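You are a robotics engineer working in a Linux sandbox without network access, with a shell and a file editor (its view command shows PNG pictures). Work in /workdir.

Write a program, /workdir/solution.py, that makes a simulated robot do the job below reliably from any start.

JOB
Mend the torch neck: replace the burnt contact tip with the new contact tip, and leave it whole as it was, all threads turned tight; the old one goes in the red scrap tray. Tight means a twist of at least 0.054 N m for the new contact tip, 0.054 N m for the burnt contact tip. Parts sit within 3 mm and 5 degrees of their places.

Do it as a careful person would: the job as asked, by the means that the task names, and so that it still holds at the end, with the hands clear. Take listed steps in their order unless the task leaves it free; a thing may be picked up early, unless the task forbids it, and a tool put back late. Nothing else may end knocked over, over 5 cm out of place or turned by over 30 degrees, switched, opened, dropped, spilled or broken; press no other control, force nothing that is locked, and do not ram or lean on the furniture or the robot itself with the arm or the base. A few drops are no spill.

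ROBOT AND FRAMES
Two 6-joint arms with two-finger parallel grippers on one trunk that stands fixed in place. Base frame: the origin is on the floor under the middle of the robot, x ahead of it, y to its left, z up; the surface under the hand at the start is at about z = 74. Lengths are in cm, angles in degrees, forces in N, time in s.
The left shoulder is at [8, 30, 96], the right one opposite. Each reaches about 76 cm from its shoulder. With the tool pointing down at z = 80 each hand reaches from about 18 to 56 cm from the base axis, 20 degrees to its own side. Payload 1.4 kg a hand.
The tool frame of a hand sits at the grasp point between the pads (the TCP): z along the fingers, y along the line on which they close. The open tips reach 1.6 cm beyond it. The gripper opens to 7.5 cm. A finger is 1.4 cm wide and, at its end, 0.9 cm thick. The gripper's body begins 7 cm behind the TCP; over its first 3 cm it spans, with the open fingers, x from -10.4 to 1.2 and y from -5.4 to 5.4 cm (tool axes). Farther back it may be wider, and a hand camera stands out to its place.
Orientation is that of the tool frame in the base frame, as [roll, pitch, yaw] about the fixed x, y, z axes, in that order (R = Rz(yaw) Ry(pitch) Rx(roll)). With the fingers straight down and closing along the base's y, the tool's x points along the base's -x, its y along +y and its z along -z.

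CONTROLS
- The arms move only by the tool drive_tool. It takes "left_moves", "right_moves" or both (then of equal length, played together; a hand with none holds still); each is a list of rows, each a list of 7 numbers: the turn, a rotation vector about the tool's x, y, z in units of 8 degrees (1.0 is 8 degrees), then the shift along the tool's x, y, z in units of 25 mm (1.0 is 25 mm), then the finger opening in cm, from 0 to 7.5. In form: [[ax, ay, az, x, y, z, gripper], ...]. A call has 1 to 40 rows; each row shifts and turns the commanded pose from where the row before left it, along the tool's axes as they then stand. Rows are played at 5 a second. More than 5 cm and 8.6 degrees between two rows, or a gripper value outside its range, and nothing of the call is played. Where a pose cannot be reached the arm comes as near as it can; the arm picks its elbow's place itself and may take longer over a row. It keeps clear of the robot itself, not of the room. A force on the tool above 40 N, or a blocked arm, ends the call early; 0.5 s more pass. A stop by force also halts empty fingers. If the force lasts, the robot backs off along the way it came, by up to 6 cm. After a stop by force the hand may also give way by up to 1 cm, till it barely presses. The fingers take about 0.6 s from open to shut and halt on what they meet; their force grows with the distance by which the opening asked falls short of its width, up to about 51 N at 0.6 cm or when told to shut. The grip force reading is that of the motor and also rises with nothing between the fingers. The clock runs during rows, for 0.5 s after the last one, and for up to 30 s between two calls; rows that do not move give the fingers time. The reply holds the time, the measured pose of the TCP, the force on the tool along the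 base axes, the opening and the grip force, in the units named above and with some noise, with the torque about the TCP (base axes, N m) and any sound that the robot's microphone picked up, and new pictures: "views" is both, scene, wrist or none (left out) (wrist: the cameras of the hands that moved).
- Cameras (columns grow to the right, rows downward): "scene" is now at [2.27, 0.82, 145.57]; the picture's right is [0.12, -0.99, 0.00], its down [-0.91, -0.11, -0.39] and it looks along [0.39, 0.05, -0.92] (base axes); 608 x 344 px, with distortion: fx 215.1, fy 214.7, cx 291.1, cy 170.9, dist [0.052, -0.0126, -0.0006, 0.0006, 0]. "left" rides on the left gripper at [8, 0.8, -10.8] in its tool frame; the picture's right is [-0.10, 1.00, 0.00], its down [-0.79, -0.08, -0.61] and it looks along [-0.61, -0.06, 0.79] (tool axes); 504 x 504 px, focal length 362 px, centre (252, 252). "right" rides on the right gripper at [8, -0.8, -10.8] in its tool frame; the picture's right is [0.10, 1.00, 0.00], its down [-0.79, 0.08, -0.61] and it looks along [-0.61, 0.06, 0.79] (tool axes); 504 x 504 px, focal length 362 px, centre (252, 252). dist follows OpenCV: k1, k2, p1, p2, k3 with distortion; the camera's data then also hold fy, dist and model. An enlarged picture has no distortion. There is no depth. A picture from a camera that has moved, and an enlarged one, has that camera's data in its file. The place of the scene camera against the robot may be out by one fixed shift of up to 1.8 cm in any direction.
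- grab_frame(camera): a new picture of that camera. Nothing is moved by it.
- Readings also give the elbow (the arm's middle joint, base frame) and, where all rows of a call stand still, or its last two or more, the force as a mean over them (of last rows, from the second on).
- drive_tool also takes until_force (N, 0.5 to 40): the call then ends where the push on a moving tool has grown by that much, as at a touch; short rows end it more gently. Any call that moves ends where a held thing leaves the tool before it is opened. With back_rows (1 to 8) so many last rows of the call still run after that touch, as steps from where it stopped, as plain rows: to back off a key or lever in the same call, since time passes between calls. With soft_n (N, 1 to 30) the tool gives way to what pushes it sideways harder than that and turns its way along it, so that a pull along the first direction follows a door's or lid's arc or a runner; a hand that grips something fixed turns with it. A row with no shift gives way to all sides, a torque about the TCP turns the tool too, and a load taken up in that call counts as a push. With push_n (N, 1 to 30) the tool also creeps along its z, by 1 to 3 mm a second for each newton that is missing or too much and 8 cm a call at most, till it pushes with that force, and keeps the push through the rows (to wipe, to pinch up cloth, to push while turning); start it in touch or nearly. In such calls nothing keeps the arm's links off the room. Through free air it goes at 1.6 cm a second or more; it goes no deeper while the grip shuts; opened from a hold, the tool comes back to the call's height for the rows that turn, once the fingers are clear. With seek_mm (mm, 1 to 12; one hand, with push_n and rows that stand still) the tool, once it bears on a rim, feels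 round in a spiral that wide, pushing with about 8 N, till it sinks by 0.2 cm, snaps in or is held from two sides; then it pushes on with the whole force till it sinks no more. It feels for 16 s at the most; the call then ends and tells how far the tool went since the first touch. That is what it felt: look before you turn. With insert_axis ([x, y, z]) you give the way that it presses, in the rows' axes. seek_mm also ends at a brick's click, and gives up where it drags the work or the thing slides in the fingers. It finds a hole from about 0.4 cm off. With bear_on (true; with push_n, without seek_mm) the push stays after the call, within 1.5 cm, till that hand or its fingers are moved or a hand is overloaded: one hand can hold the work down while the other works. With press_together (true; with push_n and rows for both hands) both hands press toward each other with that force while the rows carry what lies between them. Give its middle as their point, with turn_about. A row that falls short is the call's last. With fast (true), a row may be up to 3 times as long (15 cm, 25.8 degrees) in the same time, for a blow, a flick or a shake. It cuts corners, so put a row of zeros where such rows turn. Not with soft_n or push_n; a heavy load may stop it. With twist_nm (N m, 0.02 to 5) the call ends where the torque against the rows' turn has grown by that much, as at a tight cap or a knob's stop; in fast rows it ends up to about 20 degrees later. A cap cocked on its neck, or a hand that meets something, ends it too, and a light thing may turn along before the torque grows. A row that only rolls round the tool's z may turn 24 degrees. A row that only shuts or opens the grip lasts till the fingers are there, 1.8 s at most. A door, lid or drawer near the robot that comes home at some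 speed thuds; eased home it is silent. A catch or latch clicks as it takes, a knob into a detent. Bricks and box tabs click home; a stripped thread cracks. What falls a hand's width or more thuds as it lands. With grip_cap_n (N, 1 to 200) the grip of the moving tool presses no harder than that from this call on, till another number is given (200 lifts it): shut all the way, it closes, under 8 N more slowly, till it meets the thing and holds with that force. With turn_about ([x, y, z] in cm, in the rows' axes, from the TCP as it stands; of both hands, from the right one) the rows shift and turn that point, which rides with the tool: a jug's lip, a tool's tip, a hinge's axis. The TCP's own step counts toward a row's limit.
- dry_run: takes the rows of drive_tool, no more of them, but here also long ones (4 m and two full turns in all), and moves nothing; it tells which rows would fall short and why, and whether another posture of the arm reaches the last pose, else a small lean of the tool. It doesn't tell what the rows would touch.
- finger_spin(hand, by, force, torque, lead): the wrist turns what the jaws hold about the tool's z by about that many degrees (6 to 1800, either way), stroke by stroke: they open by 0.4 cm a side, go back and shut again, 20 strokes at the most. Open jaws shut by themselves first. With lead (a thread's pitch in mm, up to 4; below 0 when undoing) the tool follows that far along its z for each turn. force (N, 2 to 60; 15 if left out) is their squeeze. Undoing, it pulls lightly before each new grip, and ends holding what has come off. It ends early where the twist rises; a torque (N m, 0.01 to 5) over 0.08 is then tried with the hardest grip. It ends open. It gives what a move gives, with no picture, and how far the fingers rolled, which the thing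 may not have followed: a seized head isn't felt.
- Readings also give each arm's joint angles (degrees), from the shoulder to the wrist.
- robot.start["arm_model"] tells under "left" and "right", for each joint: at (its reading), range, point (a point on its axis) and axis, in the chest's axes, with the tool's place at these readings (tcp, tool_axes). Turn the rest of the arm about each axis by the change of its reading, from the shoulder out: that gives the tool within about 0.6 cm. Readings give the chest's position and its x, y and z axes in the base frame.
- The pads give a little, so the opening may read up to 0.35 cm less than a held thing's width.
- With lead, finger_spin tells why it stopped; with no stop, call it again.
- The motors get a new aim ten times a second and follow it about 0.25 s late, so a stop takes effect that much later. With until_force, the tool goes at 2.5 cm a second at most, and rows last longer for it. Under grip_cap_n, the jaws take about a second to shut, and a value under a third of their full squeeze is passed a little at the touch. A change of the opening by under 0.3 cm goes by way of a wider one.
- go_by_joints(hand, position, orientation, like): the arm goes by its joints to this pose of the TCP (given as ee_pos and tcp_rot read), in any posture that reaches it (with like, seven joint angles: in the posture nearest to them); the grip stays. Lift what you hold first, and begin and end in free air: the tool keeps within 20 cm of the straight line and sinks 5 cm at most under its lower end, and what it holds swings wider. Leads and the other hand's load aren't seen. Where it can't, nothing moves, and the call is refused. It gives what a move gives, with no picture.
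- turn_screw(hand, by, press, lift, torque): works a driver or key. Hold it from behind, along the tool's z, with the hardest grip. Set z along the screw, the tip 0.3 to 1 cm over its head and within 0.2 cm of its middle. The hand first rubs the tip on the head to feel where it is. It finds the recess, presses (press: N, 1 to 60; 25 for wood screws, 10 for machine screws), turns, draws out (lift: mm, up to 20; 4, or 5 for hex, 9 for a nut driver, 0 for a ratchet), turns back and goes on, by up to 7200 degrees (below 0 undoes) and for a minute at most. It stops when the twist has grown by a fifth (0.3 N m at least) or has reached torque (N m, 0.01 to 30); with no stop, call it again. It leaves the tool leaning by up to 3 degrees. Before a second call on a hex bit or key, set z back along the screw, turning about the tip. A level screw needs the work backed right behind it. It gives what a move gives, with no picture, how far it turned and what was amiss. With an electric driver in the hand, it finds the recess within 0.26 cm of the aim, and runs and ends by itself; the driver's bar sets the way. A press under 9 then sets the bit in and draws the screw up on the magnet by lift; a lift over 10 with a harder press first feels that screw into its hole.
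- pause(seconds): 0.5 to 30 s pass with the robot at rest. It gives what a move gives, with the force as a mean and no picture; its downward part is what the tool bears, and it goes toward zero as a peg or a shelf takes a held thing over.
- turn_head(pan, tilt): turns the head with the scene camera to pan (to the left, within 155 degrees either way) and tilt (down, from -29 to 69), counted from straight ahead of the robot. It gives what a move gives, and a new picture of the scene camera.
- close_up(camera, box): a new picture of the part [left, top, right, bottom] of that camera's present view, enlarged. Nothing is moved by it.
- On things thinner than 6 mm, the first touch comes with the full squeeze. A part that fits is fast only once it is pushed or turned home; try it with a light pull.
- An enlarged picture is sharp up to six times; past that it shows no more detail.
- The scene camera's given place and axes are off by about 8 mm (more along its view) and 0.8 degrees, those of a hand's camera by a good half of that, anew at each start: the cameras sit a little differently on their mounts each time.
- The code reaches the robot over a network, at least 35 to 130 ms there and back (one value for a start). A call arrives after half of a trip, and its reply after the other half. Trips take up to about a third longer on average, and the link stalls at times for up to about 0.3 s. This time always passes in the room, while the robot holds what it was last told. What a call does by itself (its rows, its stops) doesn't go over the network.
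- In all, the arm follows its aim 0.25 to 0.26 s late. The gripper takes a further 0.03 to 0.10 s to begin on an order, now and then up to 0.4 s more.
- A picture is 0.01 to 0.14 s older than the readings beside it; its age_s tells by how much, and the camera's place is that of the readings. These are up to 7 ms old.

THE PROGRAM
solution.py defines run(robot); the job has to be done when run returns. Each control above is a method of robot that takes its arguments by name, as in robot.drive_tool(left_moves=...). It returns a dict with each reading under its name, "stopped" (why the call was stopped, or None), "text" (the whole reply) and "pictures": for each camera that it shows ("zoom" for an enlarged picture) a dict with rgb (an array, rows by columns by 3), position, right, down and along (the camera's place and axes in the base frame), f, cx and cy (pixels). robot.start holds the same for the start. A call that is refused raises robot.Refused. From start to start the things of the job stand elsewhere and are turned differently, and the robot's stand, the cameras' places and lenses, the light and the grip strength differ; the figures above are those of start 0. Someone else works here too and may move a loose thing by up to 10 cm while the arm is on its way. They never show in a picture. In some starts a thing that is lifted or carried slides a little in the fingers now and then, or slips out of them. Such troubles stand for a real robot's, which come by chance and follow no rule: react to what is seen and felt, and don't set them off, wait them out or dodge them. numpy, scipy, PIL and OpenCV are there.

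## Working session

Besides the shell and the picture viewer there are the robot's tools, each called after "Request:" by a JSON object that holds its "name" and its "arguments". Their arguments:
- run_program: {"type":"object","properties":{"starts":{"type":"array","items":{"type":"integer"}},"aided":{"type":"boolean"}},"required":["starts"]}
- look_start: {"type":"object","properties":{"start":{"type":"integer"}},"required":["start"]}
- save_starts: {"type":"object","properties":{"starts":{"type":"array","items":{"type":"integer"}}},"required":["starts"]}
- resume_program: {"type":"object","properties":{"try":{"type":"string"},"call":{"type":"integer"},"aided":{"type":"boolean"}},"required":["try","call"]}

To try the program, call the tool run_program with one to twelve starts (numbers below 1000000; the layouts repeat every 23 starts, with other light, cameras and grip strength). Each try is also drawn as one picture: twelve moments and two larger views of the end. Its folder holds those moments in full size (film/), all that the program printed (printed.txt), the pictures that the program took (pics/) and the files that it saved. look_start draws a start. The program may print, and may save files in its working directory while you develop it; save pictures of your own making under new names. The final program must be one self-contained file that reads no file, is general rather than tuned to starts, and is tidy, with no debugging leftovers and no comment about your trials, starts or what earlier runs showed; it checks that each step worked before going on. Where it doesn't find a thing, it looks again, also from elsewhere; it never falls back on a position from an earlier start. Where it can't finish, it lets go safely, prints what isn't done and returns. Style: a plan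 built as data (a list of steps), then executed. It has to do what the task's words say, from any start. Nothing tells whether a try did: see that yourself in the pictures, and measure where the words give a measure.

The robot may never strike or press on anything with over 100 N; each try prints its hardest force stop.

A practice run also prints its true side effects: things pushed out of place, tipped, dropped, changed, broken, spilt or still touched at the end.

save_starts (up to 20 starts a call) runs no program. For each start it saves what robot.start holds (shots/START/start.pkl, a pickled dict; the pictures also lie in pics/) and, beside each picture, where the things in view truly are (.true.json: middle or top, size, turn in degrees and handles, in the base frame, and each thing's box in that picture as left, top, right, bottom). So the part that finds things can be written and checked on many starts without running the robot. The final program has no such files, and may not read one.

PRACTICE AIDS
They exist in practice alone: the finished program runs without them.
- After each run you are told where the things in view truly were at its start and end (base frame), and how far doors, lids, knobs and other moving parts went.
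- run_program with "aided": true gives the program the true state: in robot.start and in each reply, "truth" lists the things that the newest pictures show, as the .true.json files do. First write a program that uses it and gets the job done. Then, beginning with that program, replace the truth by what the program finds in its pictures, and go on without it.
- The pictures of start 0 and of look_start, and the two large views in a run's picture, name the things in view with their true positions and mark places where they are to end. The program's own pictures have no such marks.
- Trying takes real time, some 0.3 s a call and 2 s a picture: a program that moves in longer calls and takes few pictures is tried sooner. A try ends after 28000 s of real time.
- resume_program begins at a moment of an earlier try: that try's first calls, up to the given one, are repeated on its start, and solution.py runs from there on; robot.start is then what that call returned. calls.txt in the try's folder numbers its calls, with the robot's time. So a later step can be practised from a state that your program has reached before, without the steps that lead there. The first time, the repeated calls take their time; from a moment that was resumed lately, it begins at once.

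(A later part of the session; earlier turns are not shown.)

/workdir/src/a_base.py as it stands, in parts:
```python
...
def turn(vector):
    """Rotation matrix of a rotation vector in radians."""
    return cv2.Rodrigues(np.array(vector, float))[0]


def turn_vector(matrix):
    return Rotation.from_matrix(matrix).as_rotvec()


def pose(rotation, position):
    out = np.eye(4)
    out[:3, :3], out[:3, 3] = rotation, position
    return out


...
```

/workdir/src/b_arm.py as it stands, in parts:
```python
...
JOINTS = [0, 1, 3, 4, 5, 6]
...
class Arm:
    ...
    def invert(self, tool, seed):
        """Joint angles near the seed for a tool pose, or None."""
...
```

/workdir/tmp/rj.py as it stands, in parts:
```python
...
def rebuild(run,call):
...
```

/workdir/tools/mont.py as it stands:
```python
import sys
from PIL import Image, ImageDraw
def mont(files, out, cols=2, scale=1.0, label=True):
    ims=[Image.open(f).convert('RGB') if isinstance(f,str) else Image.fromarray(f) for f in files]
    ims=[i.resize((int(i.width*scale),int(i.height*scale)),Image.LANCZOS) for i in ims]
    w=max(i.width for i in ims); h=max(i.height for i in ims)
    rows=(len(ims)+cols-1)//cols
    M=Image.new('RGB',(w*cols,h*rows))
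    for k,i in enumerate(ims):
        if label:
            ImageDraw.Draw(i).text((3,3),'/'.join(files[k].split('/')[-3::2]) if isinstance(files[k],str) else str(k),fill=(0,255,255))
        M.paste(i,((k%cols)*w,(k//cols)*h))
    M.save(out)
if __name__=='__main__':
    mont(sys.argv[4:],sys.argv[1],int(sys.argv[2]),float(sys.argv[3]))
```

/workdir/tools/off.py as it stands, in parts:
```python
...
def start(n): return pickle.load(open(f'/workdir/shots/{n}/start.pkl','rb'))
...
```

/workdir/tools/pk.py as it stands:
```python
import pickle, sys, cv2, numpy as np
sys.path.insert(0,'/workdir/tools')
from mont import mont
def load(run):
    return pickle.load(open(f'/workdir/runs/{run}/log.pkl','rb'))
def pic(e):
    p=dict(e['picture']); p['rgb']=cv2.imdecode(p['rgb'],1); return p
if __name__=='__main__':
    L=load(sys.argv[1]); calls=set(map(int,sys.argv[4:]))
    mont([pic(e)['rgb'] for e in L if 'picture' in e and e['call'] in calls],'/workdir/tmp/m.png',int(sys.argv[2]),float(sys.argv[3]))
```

```bash
cd /workdir; F="settle|stroke |fingertip|^calibrate|overview| tray |stops so far"; sed -n '/STEP name=set the nozzle/,$p' runs/040_start207/log.txt | grep -vE "$F" | cut -c1-210 | awk '!/no free way|STEP name=(push|draw|put down)/ || c++<14' | tail -n +60 | head -210
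```

```text
#477 t917 sight NOZZLE q0.75 s0.98 room [ 39.94 -15.66  75.33] [-38.4  42.6] tool [2.15 0.18 2.27] [-49.5  -0.8]
#480   TRUE gas nozzle [38.1, -13.3, 77.2] tilt 90 yaw -137.0
#481   TRUE gas nozzle [36.5, -11.5, 81.6] tilt 89 yaw -138.0
#482 t926 sight NOZZLE q0.84 s0.93 room [ 38.54 -13.72  81.64] [-38.8  42.1] tool [2.08 0.01 2.35] [-49.4   0.1]
#483   TRUE gas nozzle [43.7, -8.3, 94.0] tilt 5 yaw 70.0
#486 t936 sight NOZZLE q0.78 s0.86 room [43.   -8.38 90.47] [4.4 2.1] tool [2.11 0.01 2.29] [-49.7   0.1]
#487 t936 sight HOLDER q0.81 s0.86 room [44.47 -7.95 84.36] [0.3 0.1] tool [ 6.29 -0.42  6.99] [-47.3   0.4]
#489   TRUE gas nozzle [43.7, -8.4, 93.8] tilt 6 yaw 71.0
#496 t948 sight NOZZLE q0.76 s0.86 room [43.06 -8.51 90.31] [4.6 2.4] tool [2.14 0.01 2.24] [-50.4   0. ]
#497 t948 sight HOLDER q0.82 s0.88 room [44.55 -8.   84.41] [0.2 0.1] tool [ 6.19 -0.32  6.79] [-47.8   0.3]
#498   TRUE gas nozzle [43.6, -8.4, 93.5] tilt 5 yaw 71.0
#506 t960 sight NOZZLE q0.76 s0.87 room [43.09 -8.66 89.97] [4.  1.8] tool [2.15 0.02 2.22] [-50.5  -0.1]
#507 t960 sight HOLDER q0.80 s0.90 room [44.63 -8.06 84.42] [0.1 0. ] tool [ 5.96 -0.24  6.57] [-48.4   0.2]
#510   TRUE gas nozzle [43.6, -8.6, 93.4] tilt 5 yaw 71.0
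#516   TRUE gas nozzle [43.4, -8.7, 90.7] tilt 7 yaw 72.0
#517 t975 sight NOZZLE q0.80 s0.90 room [42.72 -8.69 87.28] [5.9 3. ] tool [2.14 0.03 2.23] [-50.5  -0.3]
#518 t975 sight HOLDER q0.69 s0.73 room [44.51 -7.9  84.43] [0.3 0.2] tool [ 3.37 -0.22  5.45] [-47.2   0.2]
#519   TRUE gas nozzle [43.3, -8.9, 89.5] tilt 6 yaw 71.0
#521   TRUE gas nozzle [43.4, -8.9, 90.0] tilt 5 yaw 71.0
#527 t987 sight NOZZLE q0.78 s0.90 room [42.87 -8.82 86.55] [3.2 1.8] tool [2.14 0.03 2.23] [-50.5  -0.4]
#528 t987 sight HOLDER q0.54 s0.60 room [44.54 -7.89 84.45] [ 0.1 -0.1] tool [ 2.91 -0.    4.97] [-48.7  -0.4]
#529   TRUE gas nozzle [43.3, -8.9, 89.3] tilt 6 yaw 71.0
#531   TRUE gas nozzle [43.4, -8.8, 90.2] tilt 4 yaw 71.0
#537 t1000 sight NOZZLE q0.79 s0.91 room [42.85 -8.81 86.73] [3.9 1.8] tool [2.14 0.03 2.23] [-50.4  -0.4]
#538 t1000 sight HOLDER q0.55 s0.63 room [44.54 -7.92 84.44] [0.1 0. ] tool [ 3.04 -0.03  5.08] [-48.4  -0.1]
#539   TRUE gas nozzle [43.3, -8.8, 89.7] tilt 6 yaw 72.0
#541   TRUE gas nozzle [43.4, -8.8, 90.0] tilt 5 yaw 72.0
#551   TRUE gas nozzle [43.3, -8.8, 89.9] tilt 3 yaw 72.0
#554   TRUE gas nozzle [43.3, -8.8, 89.7] tilt 5 yaw 72.0
#557 t1027 peck aim=[0. 0. 0.] foot=[-1.82 -0.94 -1.41] rim=-0.25 force=[ 0.4 -0.4  0.1]
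#558   TRUE gas nozzle [43.3, -9.1, 87.9] tilt 5 yaw 71.0
#560   TRUE gas nozzle [43.1, -10.8, 75.3] tilt 90 yaw 127.0
#560 !! drive_tool None ['heard: thud']
#561 t1035 STEP name=push the nozzle home
#561 t1035 grip name=nozzle hand=right yaw=-15 lean=22
#565 t1042 sight NOZZLE q0.23 s0.31 room [47.46 -6.9  80.85] [5.8 4.6] tool [-0.34  0.77 15.91] [-27.5   2.4]
#565 t1042 TROUBLE what=the nozzle is not to be seen on the neck
#571 t1049 sight NOZZLE q0.19 s0.32 room [46.91 -6.38 80.78] [3.8 0.4] tool [-2.89 -0.17 15.63] [-17.9  -1.3]
#573 t1054 survey name=nozzle likely=[(array([45.51, -8.77, 75.24]), array([-0.81, -0.59,  0.  ]), np.float64(0.95))]
#573 t1054 STEP name=set the nozzle on the neck
#574 t1054 survey name=nozzle likely=[(array([45.52, -8.77, 75.24]), array([-0.81, -0.59,  0.  ]), np.float64(0.95))]
#577 t1060 sight NOZZLE q0.94 s0.92 room [45.65 -8.59 75.41] [-45.4 -35. ] tool [-11.13   0.65   9.86] [ 56.1 -10.1]
#577 t1060 TROUBLE what=there is no way to grip the nozzle where it is
#584 t1072 survey name=nozzle likely=[(array([45.52, -8.76, 75.24]), array([-0.81, -0.59,  0.  ]), np.float64(0.95))]
#584 t1072 STEP name=make room to grip a cramped part
#587 t1076 sight NOZZLE q0.94 s0.91 room [45.46 -8.55 75.39] [-45.3 -35.1] tool [-11.24   0.71   9.67] [ 56.1 -10.2]
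#587 t1076 drag name=nozzle hand=right middle=[ 42.69 -10.69  75.4 ] shift=[-7.  0.  0.] opening=4.0 z=[ 0.51  0.39 -0.77] y=[-0.61  0.79  0.  ] axis=[-0.79 -0.61  0.  ]
#596   TRUE gas nozzle [43.5, -9.8, 75.3] tilt 90 yaw 124.0
#596 !! drive_tool stopped in row 6 (right hand): the held thing left the tool; the commanded pose is now the measured one ['stopped in row 6 (right hand): the held thing left the tool; the commanded pose is no
#596 t1102 TROUBLE what=the right arm stopped: stopped in row 6 (right hand): the held thing left the tool; the commanded pose is now the measured one
#603 t1114 survey name=nozzle likely=[(array([45.64, -8.03, 75.24]), array([-0.81, -0.59,  0.  ]), np.float64(0.84))]
#603 t1114 STEP name=set the nozzle on the neck
#604 t1114 survey name=nozzle likely=[(array([45.64, -8.04, 75.24]), array([-0.81, -0.59,  0.  ]), np.float64(0.84))]
#607 t1119 sight NOZZLE q0.89 s0.86 room [46.01 -7.91 75.33] [-47.6 -31.9] tool [-11.68   0.33   9.65] [56.8 -5.5]
#607 t1119 TROUBLE what=there is no way to grip the nozzle where it is
#614 t1131 survey name=nozzle likely=[(array([45.64, -8.04, 75.24]), array([-0.81, -0.59,  0.  ]), np.float64(0.84))]
#614 t1131 STEP name=make room to grip a cramped part
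#617 t1136 sight NOZZLE q0.92 s0.82 room [46.11 -7.94 75.39] [-47.7 -31.8] tool [-11.55   0.21   9.76] [56.7 -5.6]
#617 t1136 drag name=nozzle hand=left middle=[43.2  -9.88 75.4 ] shift=[-9.4  -3.42  0.  ] opening=4.8 z=[ 0.17 -0.13 -0.98] y=[ 0.78 -0.59  0.21] axis=[-0.83 -0.55  0.  ]
#626 t1152 sight HOLDER q0.84 s0.77 room [44.43 -5.89 84.3 ] [ 2.9 -2. ] tool [ 0.68  1.27 13.33] [-22.3   1. ]
#631 t1156 sight HOLDER q0.88 s0.82 room [44.21 -8.44 84.31] [ 0.7 -0.2] tool [ 4.7  -0.62 10.53] [-37.1   2.5]
#636 t1160 sight HOLDER q0.86 s0.79 room [44.47 -8.   84.35] [0.6 0.5] tool [-0.72  0.03 10.24] [-22.6   0.5]
#641 t1164 sight HOLDER q0.83 s0.93 room [44.62 -8.45 84.79] [0.4 0.5] tool [ 0.08 -0.47  9.57] [-40.4   0.9]
#644 t1170 sight HOLDER q0.74 s0.82 room [44.26 -8.05 84.44] [0.7 0.8] tool [ 4.55 -0.2   9.94] [-37.5   0.7]
#647 t1174 sight HOLDER q0.84 s0.79 room [44.21 -8.24 84.46] [0.4 0.7] tool [ 1.74 -0.08 10.28] [-26.7   0.9]
#650 t1177 sight HOLDER q0.84 s0.78 room [44.34 -8.07 84.39] [0.5 0.5] tool [ 2.17 -0.05 10.02] [-25.5   0.8]
#651 t1182 TROUBLE what=a place is out of the left arm's reach
#655 t1190 survey name=nozzle likely=[(array([45.64, -8.04, 75.24]), array([-0.81, -0.59,  0.  ]), np.float64(0.84))]
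#655 t1190 STEP name=set the nozzle on the neck
#656 t1190 survey name=nozzle likely=[(array([45.65, -8.04, 75.24]), array([-0.81, -0.59,  0.  ]), np.float64(0.84))]
#659 t1197 sight NOZZLE q0.91 s0.86 room [45.96 -8.13 75.16] [-48.7 -30.1] tool [-7.05  3.4  11.01] [ 11.  -56.1]
#659 t1197 TROUBLE what=there is no way to grip the nozzle where it is
#666 t1211 survey name=nozzle likely=[(array([45.65, -8.04, 75.24]), array([-0.81, -0.59,  0.  ]), np.float64(0.84))]
#666 t1211 STEP name=make room to grip a cramped part
#669 t1218 sight NOZZLE q0.87 s0.86 room [46.   -8.14 75.16] [-49.  -29.7] tool [-7.12  3.11 10.85] [ 11.4 -55.9]
#669 t1218 drag name=nozzle hand=left middle=[43.01 -9.96 75.25] shift=[-10.   0.   0.] opening=4.9 z=[ 0.17 -0.12 -0.98] y=[ 0.79 -0.58  0.21] axis=[-0.85 -0.52  0.03]
#676   TRUE gas nozzle [43.2, -8.9, 75.2] tilt 90 yaw 139.0
#677   TRUE gas nozzle [33.9, -8.6, 75.3] tilt 92 yaw 141.0
#679   TRUE gas nozzle [34.3, -8.8, 75.3] tilt 90 yaw 141.0
#680 t1252 STEP name=set the nozzle on the neck
#682 t1259 survey name=nozzle likely=[(array([36.01, -6.22, 75.24]), array([-0.67, -0.74,  0.  ]), np.float64(0.93))]
#685 t1265 sight NOZZLE q0.89 s0.92 room [36.   -6.21 75.14] [-37.8 -43. ] tool [-8.7   3.21  8.64] [-11.9 -56. ]
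#685 t1265 grip name=nozzle hand=left yaw=-78 lean=0
#689 t1271 sight NOZZLE q0.85 s0.90 room [36.11 -6.17 75.3 ] [-37.4 -43.4] tool [2.59 0.27 8.89] [-57.3   0.3]
#692 t1275 sight NOZZLE q0.85 s0.92 room [36.1  -6.23 75.3 ] [-37.4 -43.4] tool [2.36 0.04 4.3 ] [-57.3   0.2]
#694 t1278 sight NOZZLE q0.84 s0.88 room [35.99 -6.32 75.34] [-37.5 -43.3] tool [2.45 0.08 0.81] [-57.3  -0.1]
#697 t1280 sight NOZZLE q0.84 s0.91 room [36.17 -6.23 75.31] [-37.3 -43.5] tool [2.62 0.05 1.06] [-57.3   0.7]
#700   TRUE gas nozzle [33.9, -8.3, 76.4] tilt 90 yaw 141.0
#701   TRUE gas nozzle [34.0, -8.4, 81.3] tilt 90 yaw 141.0
#702 t1288 sight NOZZLE q0.83 s0.89 room [35.82 -5.79 81.39] [-37.3 -43.5] tool [ 2.6  -0.01  1.11] [-57.3   0.5]
#703   TRUE gas nozzle [44.6, -7.8, 94.5] tilt 2 yaw -123.0
#706 t1300 sight NOZZLE q0.80 s0.88 room [44.06 -7.73 91.04] [ 1.3 -1.8] tool [ 2.6  -0.01  1.1 ] [-57.3   0.4]
#707 t1300 sight HOLDER q0.61 s0.25 room [46.5  -8.67 85.4 ] [-0.2  0.4] tool [ 8.05 -0.65  4.01] [-57.1   2.2]
#708 t1300 sight TIP q0.82 s0.70 room [44.4  -8.03 86.74] [ 0.4 -0.1] tool [ 6.86 -0.38  1.75] [-57.2   1.9]
#710   TRUE gas nozzle [44.9, -7.9, 94.9] tilt 1 yaw -124.0
#711   TRUE gas nozzle [44.9, -7.7, 91.2] tilt 1 yaw -123.0
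#712 t1305 sight NOZZLE q0.77 s0.87 room [44.32 -7.72 87.63] [ 1.  -1.2] tool [ 2.6  -0.01  1.09] [-57.3   0.4]
#713 t1305 sight HOLDER q0.82 s0.92 room [44.33 -8.05 84.33] [ 0.4 -0.2] tool [ 5.89 -0.4   1.34] [-57.2   1.2]
#715   TRUE gas nozzle [44.7, -7.9, 91.5] tilt 1 yaw -123.0
#716   TRUE gas nozzle [44.7, -8.0, 91.8] tilt 1 yaw -124.0
#718   TRUE gas nozzle [44.7, -8.0, 90.9] tilt 0 yaw -124.0
#721   TRUE gas nozzle [44.7, -8.1, 91.5] tilt 2 yaw -124.0
#723   TRUE gas nozzle [44.6, -7.9, 90.1] tilt 1 yaw -124.0
#723 t1319 peck aim=[0. 0. 0.] foot=[-0.11  0.16 -0.96] rim=-0.25 force=[-0.8  0.2  1.5]
#724   TRUE gas nozzle [44.8, -8.0, 89.1] tilt 1 yaw -123.0
#726   TRUE gas nozzle [44.7, -8.0, 88.9] tilt 3 yaw -123.0
#727 t1325 STEP name=push the nozzle home
#727 t1325 grip name=nozzle hand=left yaw=15 lean=30
#728 t1328 TROUBLE what=the left hand has no free way
#730 t1330 TROUBLE what=the left hand has no free way
#730 t1330 STEP name=push the nozzle home
#730 t1330 grip name=nozzle hand=left yaw=-15 lean=30
#731 t1333 TROUBLE what=the left hand has no free way
#733 t1335 TROUBLE what=the left hand has no free way
#733 t1335 STEP name=push the nozzle home
#733 t1335 grip name=nozzle hand=left yaw=15 lean=45
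#734 t1338 TROUBLE what=the left hand has no free way
#736 t1340 TROUBLE what=the left hand has no free way
#736 t1340 STEP name=push the nozzle home
#736 t1340 grip name=nozzle hand=left yaw=45 lean=38
#737 t1343 TROUBLE what=the left hand has no free way
#739 t1345 TROUBLE what=the left hand has no free way
#739 t1345 STEP name=push the nozzle home
#739 t1345 grip name=nozzle hand=left yaw=-15 lean=45
#742 t1350 grip name=nozzle hand=right yaw=0 lean=15
#744 t1354 grip name=nozzle hand=right yaw=0 lean=15
#746 t1358 grip name=nozzle hand=right yaw=0 lean=15
#748 t1361 grip name=nozzle hand=right yaw=0 lean=15
```

View /workdir/runs/040_start207/film.png

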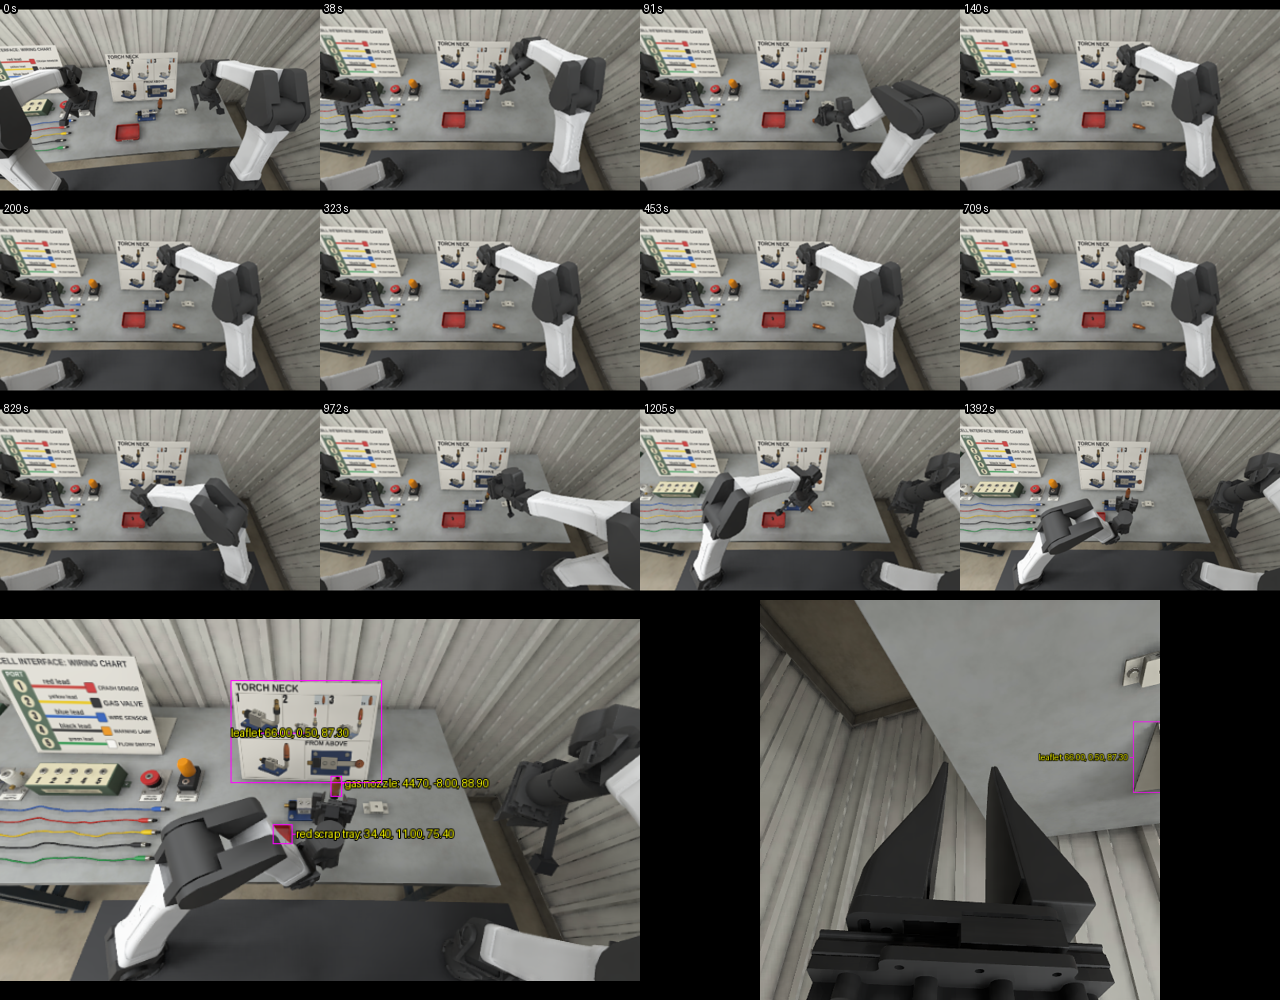

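```bash
cd /workdir; grep -E "^#(48[3-9]|49[0-9]|50[0-9]|55[0-9]) " runs/040_start207/log.txt | grep -E "settle|!!" | cut -c1-200; cat > tmp/q1.py <<'E'
import sys;sys.path[:0]=['/workdir/tmp','/workdir/tools','/workdir']
from pk import *
np.set_printoptions(precision=1,suppress=True,linewidth=200)
L=load(sys.argv[1]);side=sys.argv[2];a,b=int(sys.argv[3]),int(sys.argv[4])
for e in L:
    if e['kind']=='call' and a<=e['call']<=b:
        r=e['reply'];print(e['call'],e['name'][:5],len(e['args'].get(side+'_moves',[])),np.array(r[side+'_joint angles'])[[0,1,3,4,5,6]],np.array(r[side+'_ee_pos']),np.array(r[side+'_tcp_rot']),'F',np.array(r[side+'_force']),np.round(r[side+'_moment'],2).tolist(),'elb',np.array(r[side+'_elbow']))
E
python3 tmp/q1.py 040_start207 right 481 512; python3 tmp/q1.py 040_start207 left 700 729; cat tmp/rj.py | head -40; python3 - <<'E'
import pickle
s=pickle.load(open('/workdir/shots/0/start.pkl','rb'));print(s['arm_model']['right']['range'],s['arm_model']['left']['range'])
E
```

```text
#495 t948 settle miss=[-1.45 -0.22  1.36  1.76 -3.41 -0.1 ] tries=5
#505 t960 settle miss=[-1.58 -0.14  1.74  1.76 -3.56  0.34] tries=5
#555 t1024 settle miss=[-1.6  -0.09  1.95  3.01 -4.13 -0.7 ] tries=7
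481 drive 12 [ 49.5  33.7 108.2  43.  118.4 -84.6] [ 37.3 -11.5  82.6] [177.4 -28.7 -44. ] F [ 1.1  1.5 -1. ] [0.02, 0.01, -0.03] elb [ 16.8 -17.4 118.1]
483 drive 40 [ 29.2   3.4 127.5  -5.3  88.6  -2.7] [43.4 -8.8 93.3] [-177.7   54.4 -146.2] F [-3.2 -1.   2.3] [-0.1, 0.05, -0.01] elb [  9.1 -28.2 122.4]
484 drive 2 [ 29.2   3.3 127.5  -5.3  88.7  -2.7] [43.4 -8.9 93.3] [-177.4   54.5 -146.1] F [-2.3 -0.6 -0.5] [0.04, 0.02, 0.0] elb [  9.1 -28.2 122.4]
485 go_by 0 [ 29.3   3.3 127.5  -5.2  88.7  -2.8] [43.4 -8.9 93.3] [-177.5   54.3 -146. ] F [-0.3  0.4 -0.1] [0.01, 0.0, 0.0] elb [  9.1 -28.2 122.4]
488 drive 8 [ 29.2   3.3 128.5  -7.   88.8  -2.7] [43.5 -8.9 93.2] [-177.3   55.2 -146.1] F [-4.8 -2.1  1.7] [-0.07, 0.08, 0.0] elb [  9.1 -28.2 122.4]
489 go_by 0 [ 29.2   3.3 128.5  -6.8  88.8  -2.7] [43.4 -8.9 93.1] [-177.3   55.  -146. ] F [-0.5 -0.8  0.6] [0.02, -0.01, 0.02] elb [  9.1 -28.2 122.4]
490 drive 4 [ 29.2   3.3 128.6  -7.   88.9  -2.7] [43.5 -8.9 93.2] [-177.2   55.1 -146.1] F [-2.1 -1.2  0.7] [-0.03, 0.11, -0.01] elb [  9.1 -28.2 122.4]
491 drive 4 [ 29.2   3.3 128.6  -7.1  89.   -2.7] [43.5 -9.  93.2] [-177.1   55.2 -146.1] F [-2.7 -0.8  0.7] [-0.01, 0.1, 0.0] elb [  9.1 -28.2 122.4]
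492 drive 4 [ 29.2   3.3 128.7  -7.3  89.   -2.7] [43.5 -9.  93.2] [-177.1   55.2 -146.1] F [-3.  -0.6  1.6] [-0.07, 0.07, 0.01] elb [  9.1 -28.2 122.4]
493 drive 4 [ 29.2   3.3 128.7  -7.3  89.   -2.7] [43.5 -9.  93.1] [-177.1   55.2 -146. ] F [-3.  -0.7  0.5] [-0.01, 0.08, 0.01] elb [  9.1 -28.2 122.4]
494 drive 4 [ 29.3   3.3 128.9  -7.5  89.1  -2.7] [43.5 -8.9 93.1] [-177.    55.3 -146. ] F [-4.8 -1.4  1.8] [-0.03, 0.06, 0.03] elb [  9.1 -28.2 122.4]
495 drive 4 [ 29.4   3.2 128.9  -7.6  89.1  -2.7] [43.4 -8.9 93.1] [-177.    55.3 -145.9] F [-3.3 -1.4  1.2] [-0.05, 0.1, 0.02] elb [  9.1 -28.2 122.2]
498 drive 8 [ 29.    3.2 130.3  -9.7  88.5  -3. ] [43.4 -9.  92.9] [-176.9   56.2 -145.5] F [-4.6 -2.4  1.7] [-0.07, 0.08, -0.01] elb [  9.1 -28.2 122.2]
499 go_by 0 [ 29.1   3.2 130.3  -9.5  88.5  -3.1] [43.3 -9.  92.8] [-177.    55.9 -145.4] F [-0.6  0.6 -0.4] [0.0, -0.03, 0.01] elb [  9.1 -28.2 122.2]
500 drive 4 [ 29.3   3.2 130.4  -9.8  89.   -2.2] [43.4 -8.9 92.8] [-177.7   56.2 -146.8] F [-2.5 -1.5  1.6] [-0.06, 0.12, 0.06] elb [  9.1 -28.2 122.2]
501 drive 4 [ 29.4   3.2 130.5  -9.9  89.3  -2.2] [43.4 -8.9 92.8] [-177.4   56.2 -146.7] F [-3.3 -1.   0.3] [-0.05, 0.13, -0.01] elb [  9.1 -28.2 122.2]
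502 drive 4 [ 29.3   3.2 130.5 -10.   89.   -3.1] [43.4 -8.9 92.8] [-176.4   56.2 -145.2] F [-4.  -1.   2.1] [0.0, 0.15, 0.0] elb [  9.1 -28.2 122.2]
503 drive 4 [ 29.4   3.2 130.6 -10.2  89.3  -2.5] [43.4 -8.9 92.8] [-176.9   56.3 -146. ] F [-3.9 -1.9  1.4] [-0.07, 0.12, 0.02] elb [  9.1 -28.2 122.2]
504 drive 4 [ 29.4   3.2 130.7 -10.2  89.3  -2.6] [43.4 -8.9 92.8] [-176.9   56.3 -146. ] F [-2.9 -0.9  1.3] [-0.05, 0.14, 0.01] elb [  9.1 -28.2 122.2]
505 drive 4 [ 29.3   3.2 130.9 -10.6  89.3  -2.6] [43.4 -9.  92.7] [-176.8   56.5 -146.1] F [-4.2 -2.3  3.2] [-0.05, 0.12, 0.0] elb [  9.1 -28.2 122.2]
508 drive 9 [ 29.1   3.1 130.8 -10.5  88.6  -3.5] [43.4 -9.  92.7] [-176.2   56.4 -144.6] F [-3.5 -1.5  0.7] [-0.01, 0.06, 0.03] elb [  9.1 -28.2 122.2]
509 go_by 0 [ 29.2   3.2 130.9 -10.3  88.5  -3.5] [43.3 -9.  92.7] [-176.3   56.2 -144.6] F [-1.3 -0.4  0. ] [0.0, -0.01, 0.02] elb [  9.1 -28.2 122.2]
510 drive 4 [ 29.1   3.2 130.9 -10.5  89.1  -2.4] [43.4 -9.1 92.7] [-177.3   56.5 -146.6] F [-2.2 -0.8  0.7] [-0.05, 0.14, 0.0] elb [  9.1 -28.2 122.2]
511 drive 4 [ 29.2   3.2 130.9 -10.5  89.2  -2.3] [43.4 -9.1 92.7] [-177.2   56.5 -146.6] F [-2.1 -2.2  1.2] [-0.05, 0.13, 0.01] elb [  9.1 -28.2 122.2]
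512 drive 4 [ 29.2   3.2 130.9 -10.6  89.4  -2.4] [43.4 -9.1 92.7] [-177.    56.5 -146.5] F [-3.3 -1.5  1.9] [-0.06, 0.13, 0.02] elb [  9.1 -28.2 122.2]
700 drive 7 [ 57.5  62.1  57.2  65.1  91.6 -72.7] [34.9 -6.7 77.8] [-176.2   -2.8   49.7] F [-2.3  0.6 -0.9] [-0.03, -0.01, 0.0] elb [ 19.7   8.7 108.6]
701 drive 13 [ 57.6  59.4  51.1  73.9  91.6 -72.3] [34.9 -6.8 82.8] [-176.3   -2.8   49.9] F [ 1.6 -3.3 -1.5] [0.02, -0.04, 0.01] elb [ 19.4   9.  109.1]
703 drive 40 [ 56.8  34.1 115.  -50.3 136.9   2.7] [44.8 -7.4 92.7] [148.3  82.9 138.5] F [ 1.5 -1.3  0.8] [0.07, 0.03, -0.06] elb [ 15.1  16.2 117.8]
704 drive 3 [ 56.9  34.  115.1 -50.5 136.8   2.7] [44.7 -7.5 92.8] [148.9  83.1 138.9] F [ 0.2  0.8 -0.8] [-0.01, 0.03, 0.05] elb [ 15.1  16.2 117.8]
705 go_by 0 [ 57.   34.  115.1 -50.5 136.8   2.7] [44.7 -7.5 92.7] [148.4  83.1 138.3] F [ 1.  -0.1 -1. ] [-0.01, 0.01, 0.04] elb [ 15.   15.9 118. ]
709 go_by 0 [ 57.   34.  115.1 -50.5 136.8   2.7] [44.7 -7.5 92.7] [148.4  83.1 138.3] F [-0.8 -0.1 -0.5] [-0.03, 0.0, 0.01] elb [ 15.   15.9 118. ]
710 drive 4 [ 56.4  34.1 115.1 -51.6 135.7   2.7] [45.  -7.6 93. ] [153.   84.1 142.4] F [ 1.1 -1.2 -0.8] [0.03, 0.03, -0.04] elb [ 15.4  15.9 117.8]
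711 drive 11 [ 56.7  40.2 115.8 -58.1 136.3   2.7] [44.9 -7.5 89.3] [151.1  83.8 140.8] F [ 1.2 -1.  -0.5] [0.02, 0.04, 0.03] elb [ 16.4  14.3 116.4]
714 go_by 0 [ 56.7  40.2 115.8 -58.1 136.3   2.7] [44.9 -7.5 89.3] [151.   83.8 140.7] F [-0.1 -0.6 -1. ] [0.01, -0.01, 0.03] elb [ 16.4  14.3 116.4]
715 drive 4 [ 57.1  40.1 115.8 -59.2 136.8   2.2] [44.7 -7.8 89.7] [149.9  84.7 139.7] F [ 0.1 -0.3  0.5] [0.05, 0.02, 0.01] elb [ 16.4  13.8 115.9]
716 drive 4 [ 57.   40.1 115.8 -60.  136.4   2.3] [44.8 -7.9 89.9] [153.3  85.4 142.8] F [ 1.1 -0.9 -1.8] [-0.05, -0.04, 0.02] elb [ 16.4  14.1 116.2]
717 go_by 0 [ 57.   40.2 115.8 -60.  136.4   2.2] [44.8 -7.9 89.9] [153.   85.4 142.5] F [ 0.2 -0.4 -1.7] [-0.06, -0.01, -0.04] elb [ 16.5  13.8 116.3]
718 drive 4 [ 57.1  41.6 115.8 -61.1 136.5   2.3] [44.8 -7.9 89. ] [152.4  85.1 141.9] F [-0.2 -0.7 -0.1] [-0.04, 0.01, 0.0] elb [ 16.7  13.6 115.7]
719 drive 4 [ 57.   41.6 115.8 -61.  136.5   2.3] [44.8 -7.9 89. ] [152.2  85.1 141.7] F [ 1.1 -0.6 -0.6] [-0.03, 0.03, 0.01] elb [ 16.5  13.4 115.8]
720 drive 4 [ 57.   41.5 115.8 -60.9 136.4   2.3] [44.8 -7.8 88.9] [151.6  84.9 141.2] F [ 0.2 -1.  -1.5] [-0.02, -0.03, 0.01] elb [ 16.5  13.4 115.8]
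721 drive 4 [ 57.   41.3 115.8 -62.2 136.5   2.3] [44.9 -8.  89.6] [159.5  86.4 149. ] F [ 0.8 -1.3 -1.5] [-0.01, 0.01, 0.01] elb [ 16.5  13.7 115.5]
722 go_by 0 [ 57.   41.4 115.8 -62.2 136.5   2.3] [44.9 -8.  89.5] [159.1  86.3 148.6] F [ 0.  -0.1 -0.9] [-0.04, -0.01, 0.01] elb [ 16.5  13.7 115.5]
723 drive 8 [ 57.1  42.7 115.8 -61.8 136.5   2.2] [44.7 -7.8 88.2] [150.2  84.7 139.7] F [-0.8  0.2  1.5] [0.08, 0.02, -0.01] elb [ 16.9  13.4 115.4]
724 drive 9 [ 57.1  45.4 115.4 -65.1 136.6   2.4] [44.8 -8.  87.1] [156.2  85.7 145.8] F [-0.9  0.4  0. ] [-0.05, -0.03, 0.03] elb [ 17.4  12.6 114.6]
725 go_by 0 [ 57.1  45.4 115.4 -65.1 136.6   2.4] [44.8 -8.  87.1] [156.4  85.7 146. ] F [-0.3 -0.3 -0.7] [0.0, 0.02, 0.01] elb [ 17.2  12.5 114.3]
726 drive 4 [ 57.   45.4 115.4 -65.1 136.6   2.4] [44.8 -8.  87.1] [156.4  85.7 146. ] F [ 0.5 -0.5  0.1] [0.0, 0.0, 0.0] elb [ 17.2  12.5 114.3]
727 drive 7 [ 60.2  42.8 121.3 -69.  139.7   2.5] [41.9 -7.3 87.5] [157.2  86.4 146.9] F [-1.7 -0.1 -0.2] [-0.02, 0.01, 0.02] elb [ 15.9  12.6 115.5]
728 drive 4 [ 60.2  42.8 121.3 -68.9 139.7   2.5] [41.9 -7.3 87.5] [156.9  86.4 146.6] F [ 0.3  0.5 -0.3] [0.01, -0.03, 0.02] elb [ 15.9  12.6 115.5]
729 pause 0 [ 60.2  42.8 121.3 -68.9 139.7   2.5] [41.9 -7.3 87.5] [156.9  86.4 146.5] F [-0.1  0.4 -0.2] [0.0, -0.01, 0.03] elb [ 15.9  12.6 115.5]
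# rebuild a Job from a log at a call
import sys;sys.path[:0]=['/workdir/tools','/workdir']
from pk import *;from off import *
import solution
from solution import *
def rebuild(run,call):
    n=int(run.split('start')[1]);L=[e for e in load(run) if e['call']<=call]
    J=Job(fake(n%23));B=J.bench
    ov=[pic(e) for e in L if e['kind']=='overview']
    B.find_neck(ov[0]);B.find_leaflet(ov[-1]);B.find_tray(ov[-1]);J.picture=ov[-1]
    J.dark_at_first=cv2.dilate(sooty(ov[0]),np.ones((3,3),np.uint8))
    last=[e for e in L if e['kind']=='call'][-1]['reply']
    for h in J.hands:
        s=[e for e in L if e['kind']=='sight' and e['side']==h.side]
        if s: h.errors=s[-1]['errors'];h.calibrated=True;h.eye=lambda errors=None,E=s[-1]['eye']:E
        h.read(last)
    s=[e for e in L if e['kind']=='sight'][-1]
    J.hand=[h for h in J.hands if h.side==s['side']][0]
    return J,B,L,Sighting(*s['found']).moved(s['eye'])
[[-148.0, 173.0], [-88.0, 118.0], [0.0, 0.0], [2.0, 175.0], [-88.0, 88.0], [2.0, 178.0], [-118.0, 118.0]] [[-148.0, 173.0], [-88.0, 118.0], [0.0, 0.0], [2.0, 175.0], [-88.0, 88.0], [2.0, 178.0], [-118.0, 118.0]]
```

```bash
cd /workdir; F="settle|stroke |fingertip|^calibrate|overview| tray |stops so far"; echo 206; grep -E "HOOK|TRUE gas|survey name=nozzle|put_down|heard" runs/040_start206/log.txt | cut -c1-200 | head -20; echo 205;  sed -n '/STEP name=set the nozzle/,$p' runs/040_start205/log.txt | grep -vE "$F| sight " | cut -c1-170 | head -90
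```

```text
206
#1   TRUE gas nozzle [39.9, -3.0, 87.9] tilt 0 yaw -90.0
#63   TRUE gas nozzle [39.9, -3.0, 88.2] tilt 0 yaw -90.0
#64   TRUE gas nozzle [39.7, -3.1, 89.9] tilt 1 yaw -90.0
#64 !! drive_tool None ['heard: pop']
#65   TRUE gas nozzle [39.7, -3.1, 90.1] tilt 1 yaw -90.0
#66   TRUE gas nozzle [39.7, -3.2, 95.7] tilt 1 yaw -90.0
#67 t83 put_down point=[26.88  5.74 74.  ] yaw=0 lean=21 bare=6.0 first=True
#68   TRUE gas nozzle [28.2, 5.0, 80.7] tilt 1 yaw -71.0
#71   TRUE gas nozzle [28.3, 5.0, 77.9] tilt 1 yaw -71.0
#72   TRUE gas nozzle [28.3, 4.8, 77.5] tilt 1 yaw -71.0
#74   TRUE gas nozzle [28.0, 4.5, 77.8] tilt 2 yaw -71.0
#75   TRUE gas nozzle [28.7, 2.9, 77.6] tilt 33 yaw -72.0
#76   TRUE gas nozzle [20.6, -1.9, 75.3] tilt 90 yaw 21.0
HOOK tilted 20
#77   TRUE gas nozzle [12.7, -2.7, 44.4] tilt 60 yaw -53.0
#78   TRUE gas nozzle [20.0, -6.4, 5.8] tilt 90 yaw -117.0
#78 !! drive_tool None ['heard: thud']
#200 t372 survey name=nozzle likely=[]
#351 t704 survey name=nozzle likely=[]
#356 t721 survey name=nozzle likely=[]
205
#372 t756 STEP name=set the nozzle on the neck
#374 t760 survey name=nozzle likely=[(array([33.6 , -6.74, 75.24]), array([-0.95, -0.31,  0.  ]), np.float64(0.9))]
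#374 t760 grip name=nozzle hand=left yaw=-105 lean=0
#422   TRUE gas nozzle [29.4, -9.4, 76.6] tilt 90 yaw -71.0
#423   TRUE gas nozzle [29.4, -9.4, 81.7] tilt 90 yaw -71.0
#425   TRUE gas nozzle [43.4, -12.5, 94.1] tilt 3 yaw -2.0
#430   TRUE gas nozzle [43.5, -12.5, 93.6] tilt 3 yaw -2.0
#432   TRUE gas nozzle [43.6, -12.5, 94.4] tilt 1 yaw -2.0
#433   TRUE gas nozzle [43.6, -12.6, 94.7] tilt 0 yaw -2.0
#435   TRUE gas nozzle [43.7, -12.6, 95.2] tilt 1 yaw -2.0
#440   TRUE gas nozzle [43.6, -12.5, 90.9] tilt 1 yaw -2.0
#443   TRUE gas nozzle [43.7, -12.5, 91.1] tilt 1 yaw -2.0
#445   TRUE gas nozzle [43.7, -12.5, 91.3] tilt 0 yaw -2.0
#447   TRUE gas nozzle [43.7, -12.5, 91.5] tilt 0 yaw -2.0
#450   TRUE gas nozzle [43.8, -12.6, 91.7] tilt 1 yaw -2.0
#455   TRUE gas nozzle [43.7, -12.5, 90.8] tilt 1 yaw -2.0
#456   TRUE gas nozzle [43.7, -12.5, 91.3] tilt 2 yaw -2.0
#459   TRUE gas nozzle [43.6, -12.4, 89.8] tilt 1 yaw -2.0
#459 t867 peck aim=[0. 0. 0.] foot=[-0.17  0.19 -1.29] rim=-0.25 force=[ 1.1 -1.4 -1. ]
#460   TRUE gas nozzle [43.7, -12.6, 88.9] tilt 1 yaw -2.0
#463   TRUE gas nozzle [43.7, -13.0, 89.1] tilt 7 yaw -9.0
#464   TRUE gas nozzle [43.8, -12.9, 88.8] tilt 4 yaw -9.0
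HOOK tilted 20
#467 t882 STEP name=push the nozzle home
#467 t882 grip name=nozzle hand=left yaw=0 lean=38
#482   TRUE gas nozzle [43.9, -12.8, 88.7] tilt 2 yaw -8.0
#482 t902 push foot=[0.03 0.01 0.82] force=[ 1.9 -1.4  2.4] tilt=[-0.57 -1.77]
#483   TRUE gas nozzle [43.9, -12.6, 88.7] tilt 2 yaw -8.0
#483 t904 push foot=[0.   0.01 0.79] force=[ 1.3 -0.3  3.3] tilt=[-0.26  0.35]
#484   TRUE gas nozzle [43.9, -12.6, 88.5] tilt 2 yaw -8.0
#484 t904 push foot=[-0.03  0.03  0.5 ] force=[ 1.7 -0.5  2.1] tilt=[-0.28  0.48]
#485 t906 push foot=[-0.06  0.09  0.2 ] force=[ 0.7 -1.3  8.1] tilt=[-0.29  0.48]
#486   TRUE gas nozzle [43.9, -12.6, 88.3] tilt 2 yaw -8.0
#486 t906 push foot=[-0.13  0.1   0.04] force=[ 0.9 -0.8 11. ] tilt=[-0.16  0.47]
#487 t908 TROUBLE what=the left arm stopped: stopped in row 2 (left hand): the arm was blocked; the commanded pose is now the measured one
#490   TRUE gas nozzle [43.9, -12.6, 88.6] tilt 2 yaw -8.0
#490 t912 pull aim=0.6 rose=0.41 force=[ 1.2 -2.5 -5.5]
#491 t913 pull aim=1.2 rose=0.44 force=[ 0.7 -1.2 -5.9]
#497 t926 STEP name=push the nozzle home
#497 t926 grip name=nozzle hand=left yaw=-30 lean=38
#511   TRUE gas nozzle [43.8, -12.6, 88.6] tilt 0 yaw -7.0
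#512   TRUE gas nozzle [43.7, -12.7, 88.4] tilt 1 yaw -7.0
#512 t949 push foot=[-0.11 -0.07  0.36] force=[-1.6  3.3  4.8] tilt=[1.3  1.26]
#513 t950 push foot=[-0.12 -0.06  0.22] force=[-0.8  1.4  8.4] tilt=[0.56 0.36]
#514   TRUE gas nozzle [43.7, -12.7, 88.2] tilt 2 yaw -6.0
#514 t951 push foot=[-0.18 -0.04 -0.02] force=[-0.3  1.7 14.2] tilt=[ 0.32 -0.01]
#515   TRUE gas nozzle [43.7, -12.7, 87.9] tilt 3 yaw -7.0
#515 t952 push foot=[-0.2   0.03 -0.48] force=[-2.2  2.7 12.6] tilt=[ 0.29 -0.23]
#516 t953 push foot=[-0.2   0.09 -0.58] force=[-0.8  1.6 17.6] tilt=[ 0.34 -0.43]
#518 t955 pull aim=0.6 rose=0.18 force=[-0.8 -0.4 -9.8]
#523 t962 height name=nozzle height=0.07653553750769215 plain=[-0.13 -0.25 -0.06]
#523 t962 STEP name=draw the hands clear
```

```bash
cd /workdir; cat > tmp/q2.py <<'E'
import sys;sys.path[:0]=['/workdir/tmp','/workdir/tools','/workdir']
from rj import *
np.set_printoptions(precision=1,suppress=True,linewidth=200)
run,side,a,b=sys.argv[1],sys.argv[2],int(sys.argv[3]),int(sys.argv[4])
J,B,_,hold=rebuild(run,a);h=[h for h in J.hands if h.side==side][0]
T=None
for e in load(run):
    if e['kind']!='call' or e['call']>b: continue
    k,r=e['args'],e['reply']
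    if e['name']=='go_by_joints' and k['hand']==side: T=pose(Rotation.from_euler('xyz',k['orientation'],degrees=True).as_matrix(),k['position'])
    M=pose(Rotation.from_euler('xyz',r[side+'_tcp_rot'],degrees=True).as_matrix(),r[side+'_ee_pos'])
    Ts=[]
    for row in k.get(side+'_moves',[]):
        T=T@pose(turn(np.radians(np.array(row[:3])*8)),np.array(row[3:6])*2.5);Ts.append(T)
    if e['call']>=a and Ts:
        q=np.array(r[side+'_joint angles'])[JOINTS]
        lead=Ts[-2] if len(Ts)>2 else Ts[-1]
        print(e['call'],len(Ts),'q',q,'aim-q',h.invert(lead,q)-q,'lag cm %.1f deg %.1f'%(np.linalg.norm((lead-M)[:3,3]),np.degrees(np.linalg.norm(turn_vector(lead[:3,:3].T@M[:3,:3])))),np.array(r[side+'_force']),(r['stopped'] or '')[:50])
    if r['stopped']: T=M
E
python3 tmp/q2.py 040_start207 right 483 505; echo; python3 tmp/q2.py 040_start205 left 482 487;  python3 tmp/q2.py 040_start205 left 511 516; echo;  python3 tmp/q2.py 038_start208 right 472 476; python3 tmp/q2.py 038_start208 right 526 531
```

```text
483 40 q [ 29.2   3.4 127.5  -5.3  88.6  -2.7] aim-q [-0.6  0.9  0.3 -3.7 -0.7  0.7] lag cm 0.9 deg 2.7 [-3.2 -1.   2.3] 
484 2 q [ 29.2   3.3 127.5  -5.3  88.7  -2.7] aim-q [-0.1 -0.7 -0.7 -2.7  0.2 -0.2] lag cm 2.2 deg 4.1 [-2.3 -0.6 -0.5] 
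488 8 q [ 29.2   3.3 128.5  -7.   88.8  -2.7] aim-q [-0.8  0.2  0.9 -5.1  1.3 -0.2] lag cm 1.6 deg 4.5 [-4.8 -2.1  1.7] 
490 4 q [ 29.2   3.3 128.6  -7.   88.9  -2.7] aim-q [ 0.  -0.  -0.1 -4.9  1.9 -0. ] lag cm 2.2 deg 5.4 [-2.1 -1.2  0.7] 
491 4 q [ 29.2   3.3 128.6  -7.1  89.   -2.7] aim-q [-0.1  0.  -0.2 -5.8  2.1 -0. ] lag cm 2.6 deg 6.2 [-2.7 -0.8  0.7] 
492 4 q [ 29.2   3.3 128.7  -7.3  89.   -2.7] aim-q [-0.   0.  -0.2 -5.8  2.3  0. ] lag cm 2.6 deg 6.4 [-3.  -0.6  1.6] 
493 4 q [ 29.2   3.3 128.7  -7.3  89.   -2.7] aim-q [-0.   0.  -0.1 -5.8  2.5  0. ] lag cm 2.7 deg 6.5 [-3.  -0.7  0.5] 
494 4 q [ 29.3   3.3 128.9  -7.5  89.1  -2.7] aim-q [-0.2  0.  -0.3 -5.6  2.4 -0.1] lag cm 2.7 deg 6.4 [-4.8 -1.4  1.8] 
495 4 q [ 29.4   3.2 128.9  -7.6  89.1  -2.7] aim-q [-0.1  0.1 -0.1 -5.9  2.4  0. ] lag cm 2.7 deg 6.6 [-3.3 -1.4  1.2] 
498 8 q [ 29.    3.2 130.3  -9.7  88.5  -3. ] aim-q [-0.6  0.   0.4 -5.8 -0.6 -1.1] lag cm 2.1 deg 5.4 [-4.6 -2.4  1.7] 
500 4 q [ 29.3   3.2 130.4  -9.8  89.   -2.2] aim-q [-0.2 -0.  -0.1 -6.5  2.6  0.6] lag cm 2.9 deg 7.2 [-2.5 -1.5  1.6] 
501 4 q [ 29.4   3.2 130.5  -9.9  89.3  -2.2] aim-q [-0.1  0.  -0.2 -6.4  2.3 -1.4] lag cm 3.0 deg 7.1 [-3.3 -1.   0.3] 
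502 4 q [ 29.3   3.2 130.5 -10.   89.   -3.1] aim-q [ 0.1 -0.  -0.2 -6.4  0.3 -1.4] lag cm 2.8 deg 6.8 [-4.  -1.   2.1] 
503 4 q [ 29.4   3.2 130.6 -10.2  89.3  -2.5] aim-q [-0.1  0.  -0.2 -6.3  2.3  0.7] lag cm 2.9 deg 7.0 [-3.9 -1.9  1.4] 
504 4 q [ 29.4   3.2 130.7 -10.2  89.3  -2.6] aim-q [-0.1 -0.  -0.2 -6.5  2.3  0. ] lag cm 2.9 deg 7.1 [-2.9 -0.9  1.3] 
505 4 q [ 29.3   3.2 130.9 -10.6  89.3  -2.6] aim-q [ 0.1  0.  -0.4 -6.1  2.3  0. ] lag cm 2.9 deg 6.8 [-4.2 -2.3  3.2] 

482 2 q [47.5 42.8 73.1 24.7 88.   2.6] aim-q [-0.4 -1.3  1.3 -2.3 -1.2  1. ] lag cm 1.1 deg 2.9 [ 1.9 -1.4  2.4] 
483 2 q [46.8 41.7 75.8 21.8 86.3  3.1] aim-q [-0.1 -0.9  1.2 -2.6 -0.9  1. ] lag cm 0.8 deg 2.5 [ 1.3 -0.3  3.3] 
484 2 q [46.9 41.6 76.7 20.9 86.3  3.3] aim-q [-0.2  0.8  1.4  1.  -0.8  0.8] lag cm 2.2 deg 3.4 [ 1.7 -0.5  2.1] 
485 2 q [46.9 41.6 77.3 20.2 86.3  3.3] aim-q [-0.2  2.4  1.8  4.3 -0.7  0.7] lag cm 5.0 deg 8.5 [ 0.7 -1.3  8.1] 
486 2 q [46.9 41.7 77.5 20.1 86.3  3.4] aim-q [-0.2  3.8  2.7  7.  -0.7  0.6] lag cm 7.9 deg 13.6 [ 0.9 -0.8 11. ] 
487 2 q [46.9 41.5 77.6 19.8 86.4  3.5] aim-q [-0.2  5.6  3.6  9.9 -0.7  0.5] lag cm 11.1 deg 19.2 [-1.2  1.6  2.1] stopped in row 2 (left hand): the arm was blocked;
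511 4 q [ 43.5  47.9  62.8  36.6  67.9 -26.3] aim-q [ 0.   0.  -0.1  0.1  0.2 -0.1] lag cm 0.0 deg 0.2 [ 0.5 -1.7  0.4] 
512 2 q [ 44.1  48.   63.2  36.1  69.2 -26.5] aim-q [ 0.5  1.5  1.2 -2.1  1.9 -1.2] lag cm 1.9 deg 2.1 [-1.6  3.3  4.8] 
513 2 q [ 44.6  48.   63.2  36.2  70.5 -26.7] aim-q [ 0.4  2.4  1.9 -1.4  2.1 -1.3] lag cm 3.3 deg 3.4 [-0.8  1.4  8.4] 
514 2 q [ 44.8  48.1  63.6  35.9  71.1 -26.7] aim-q [ 0.2  3.8  2.5  1.1  2.4 -1.3] lag cm 5.8 deg 7.6 [-0.3  1.7 14.2] 
515 2 q [ 44.8  48.2  64.2  35.3  71.1 -27. ] aim-q [ 0.2  5.3  2.9  3.9  3.4 -1.1] lag cm 8.1 deg 12.2 [-2.2  2.7 12.6] 
516 2 q [ 44.7  48.4  64.2  35.3  71.2 -27.1] aim-q [ 0.3  6.6  3.9  6.1  4.2 -1.1] lag cm 10.7 deg 16.8 [-0.8  1.6 17.6] 

472 2 q [ 34.8  22.6 139.2 -53.6  90.8   0.5] aim-q [ 0.4  1.2  0.8 -0.5  1.1 -0. ] lag cm 1.4 deg 1.7 [1.6 0.1 1.4] 
473 2 q [ 34.8  23.5 139.3 -54.9  90.8   0.5] aim-q [ 0.4  1.5  0.8 -0.3  1.1 -0. ] lag cm 1.7 deg 2.1 [0.7 0.7 2. ] 
474 2 q [ 34.8  24.  139.4 -55.6  90.8   0.4] aim-q [0.5 2.2 1.3 2.3 1.2 0.1] lag cm 3.6 deg 5.8 [-1.1 -1.5  4.9] 
475 2 q [ 34.8  24.5 139.5 -55.8  90.7   0.3] aim-q [0.5 3.  2.2 7.4 1.2 0.2] lag cm 7.2 deg 12.6 [0.5 0.5 6.7] 
476 2 q [ 34.8  24.9 139.6 -56.9  90.7   0.5] aim-q [ 0.5  3.9  3.2 13.4  1.2 -0. ] lag cm 11.2 deg 20.5 [-1.1 -1.4  1.7] stopped in row 2 (right hand): the arm was blocked
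526 2 q [34.9 36.8 77.6 44.9 91.9  1.5] aim-q [-0.4 -0.1  1.1 -1.5 -0.8  0.9] lag cm 0.4 deg 1.5 [2.3 0.9 4.4] 
527 2 q [34.9 36.9 78.  44.5 91.9  1.7] aim-q [-0.4  1.1  1.5 -0.4 -1.   0.7] lag cm 1.8 deg 2.7 [0.  0.5 4.6] 
528 2 q [34.8 36.9 78.6 43.9 91.9  1.8] aim-q [-0.3  2.4  1.7  0.9 -1.2  0.7] lag cm 3.3 deg 5.2 [-0.4  0.6 10. ] 
529 2 q [34.8 36.9 78.7 43.8 91.6  1.8] aim-q [-0.3  3.7  2.4  1.6 -1.   0.7] lag cm 4.8 deg 7.8 [ 0.3  0.8 11.7] 
530 2 q [34.7 37.1 79.4 42.9 91.6  1.8] aim-q [-0.2  4.8  2.5  3.2 -1.2  0.8] lag cm 6.1 deg 10.5 [-0.1  0.4 11.4] 
531 2 q [34.8 37.1 79.5 43.  91.6  1.8] aim-q [-0.3  6.   3.2  3.7 -1.3  0.8] lag cm 7.6 deg 13.1 [ 0.5  1.2 16.4] 
```

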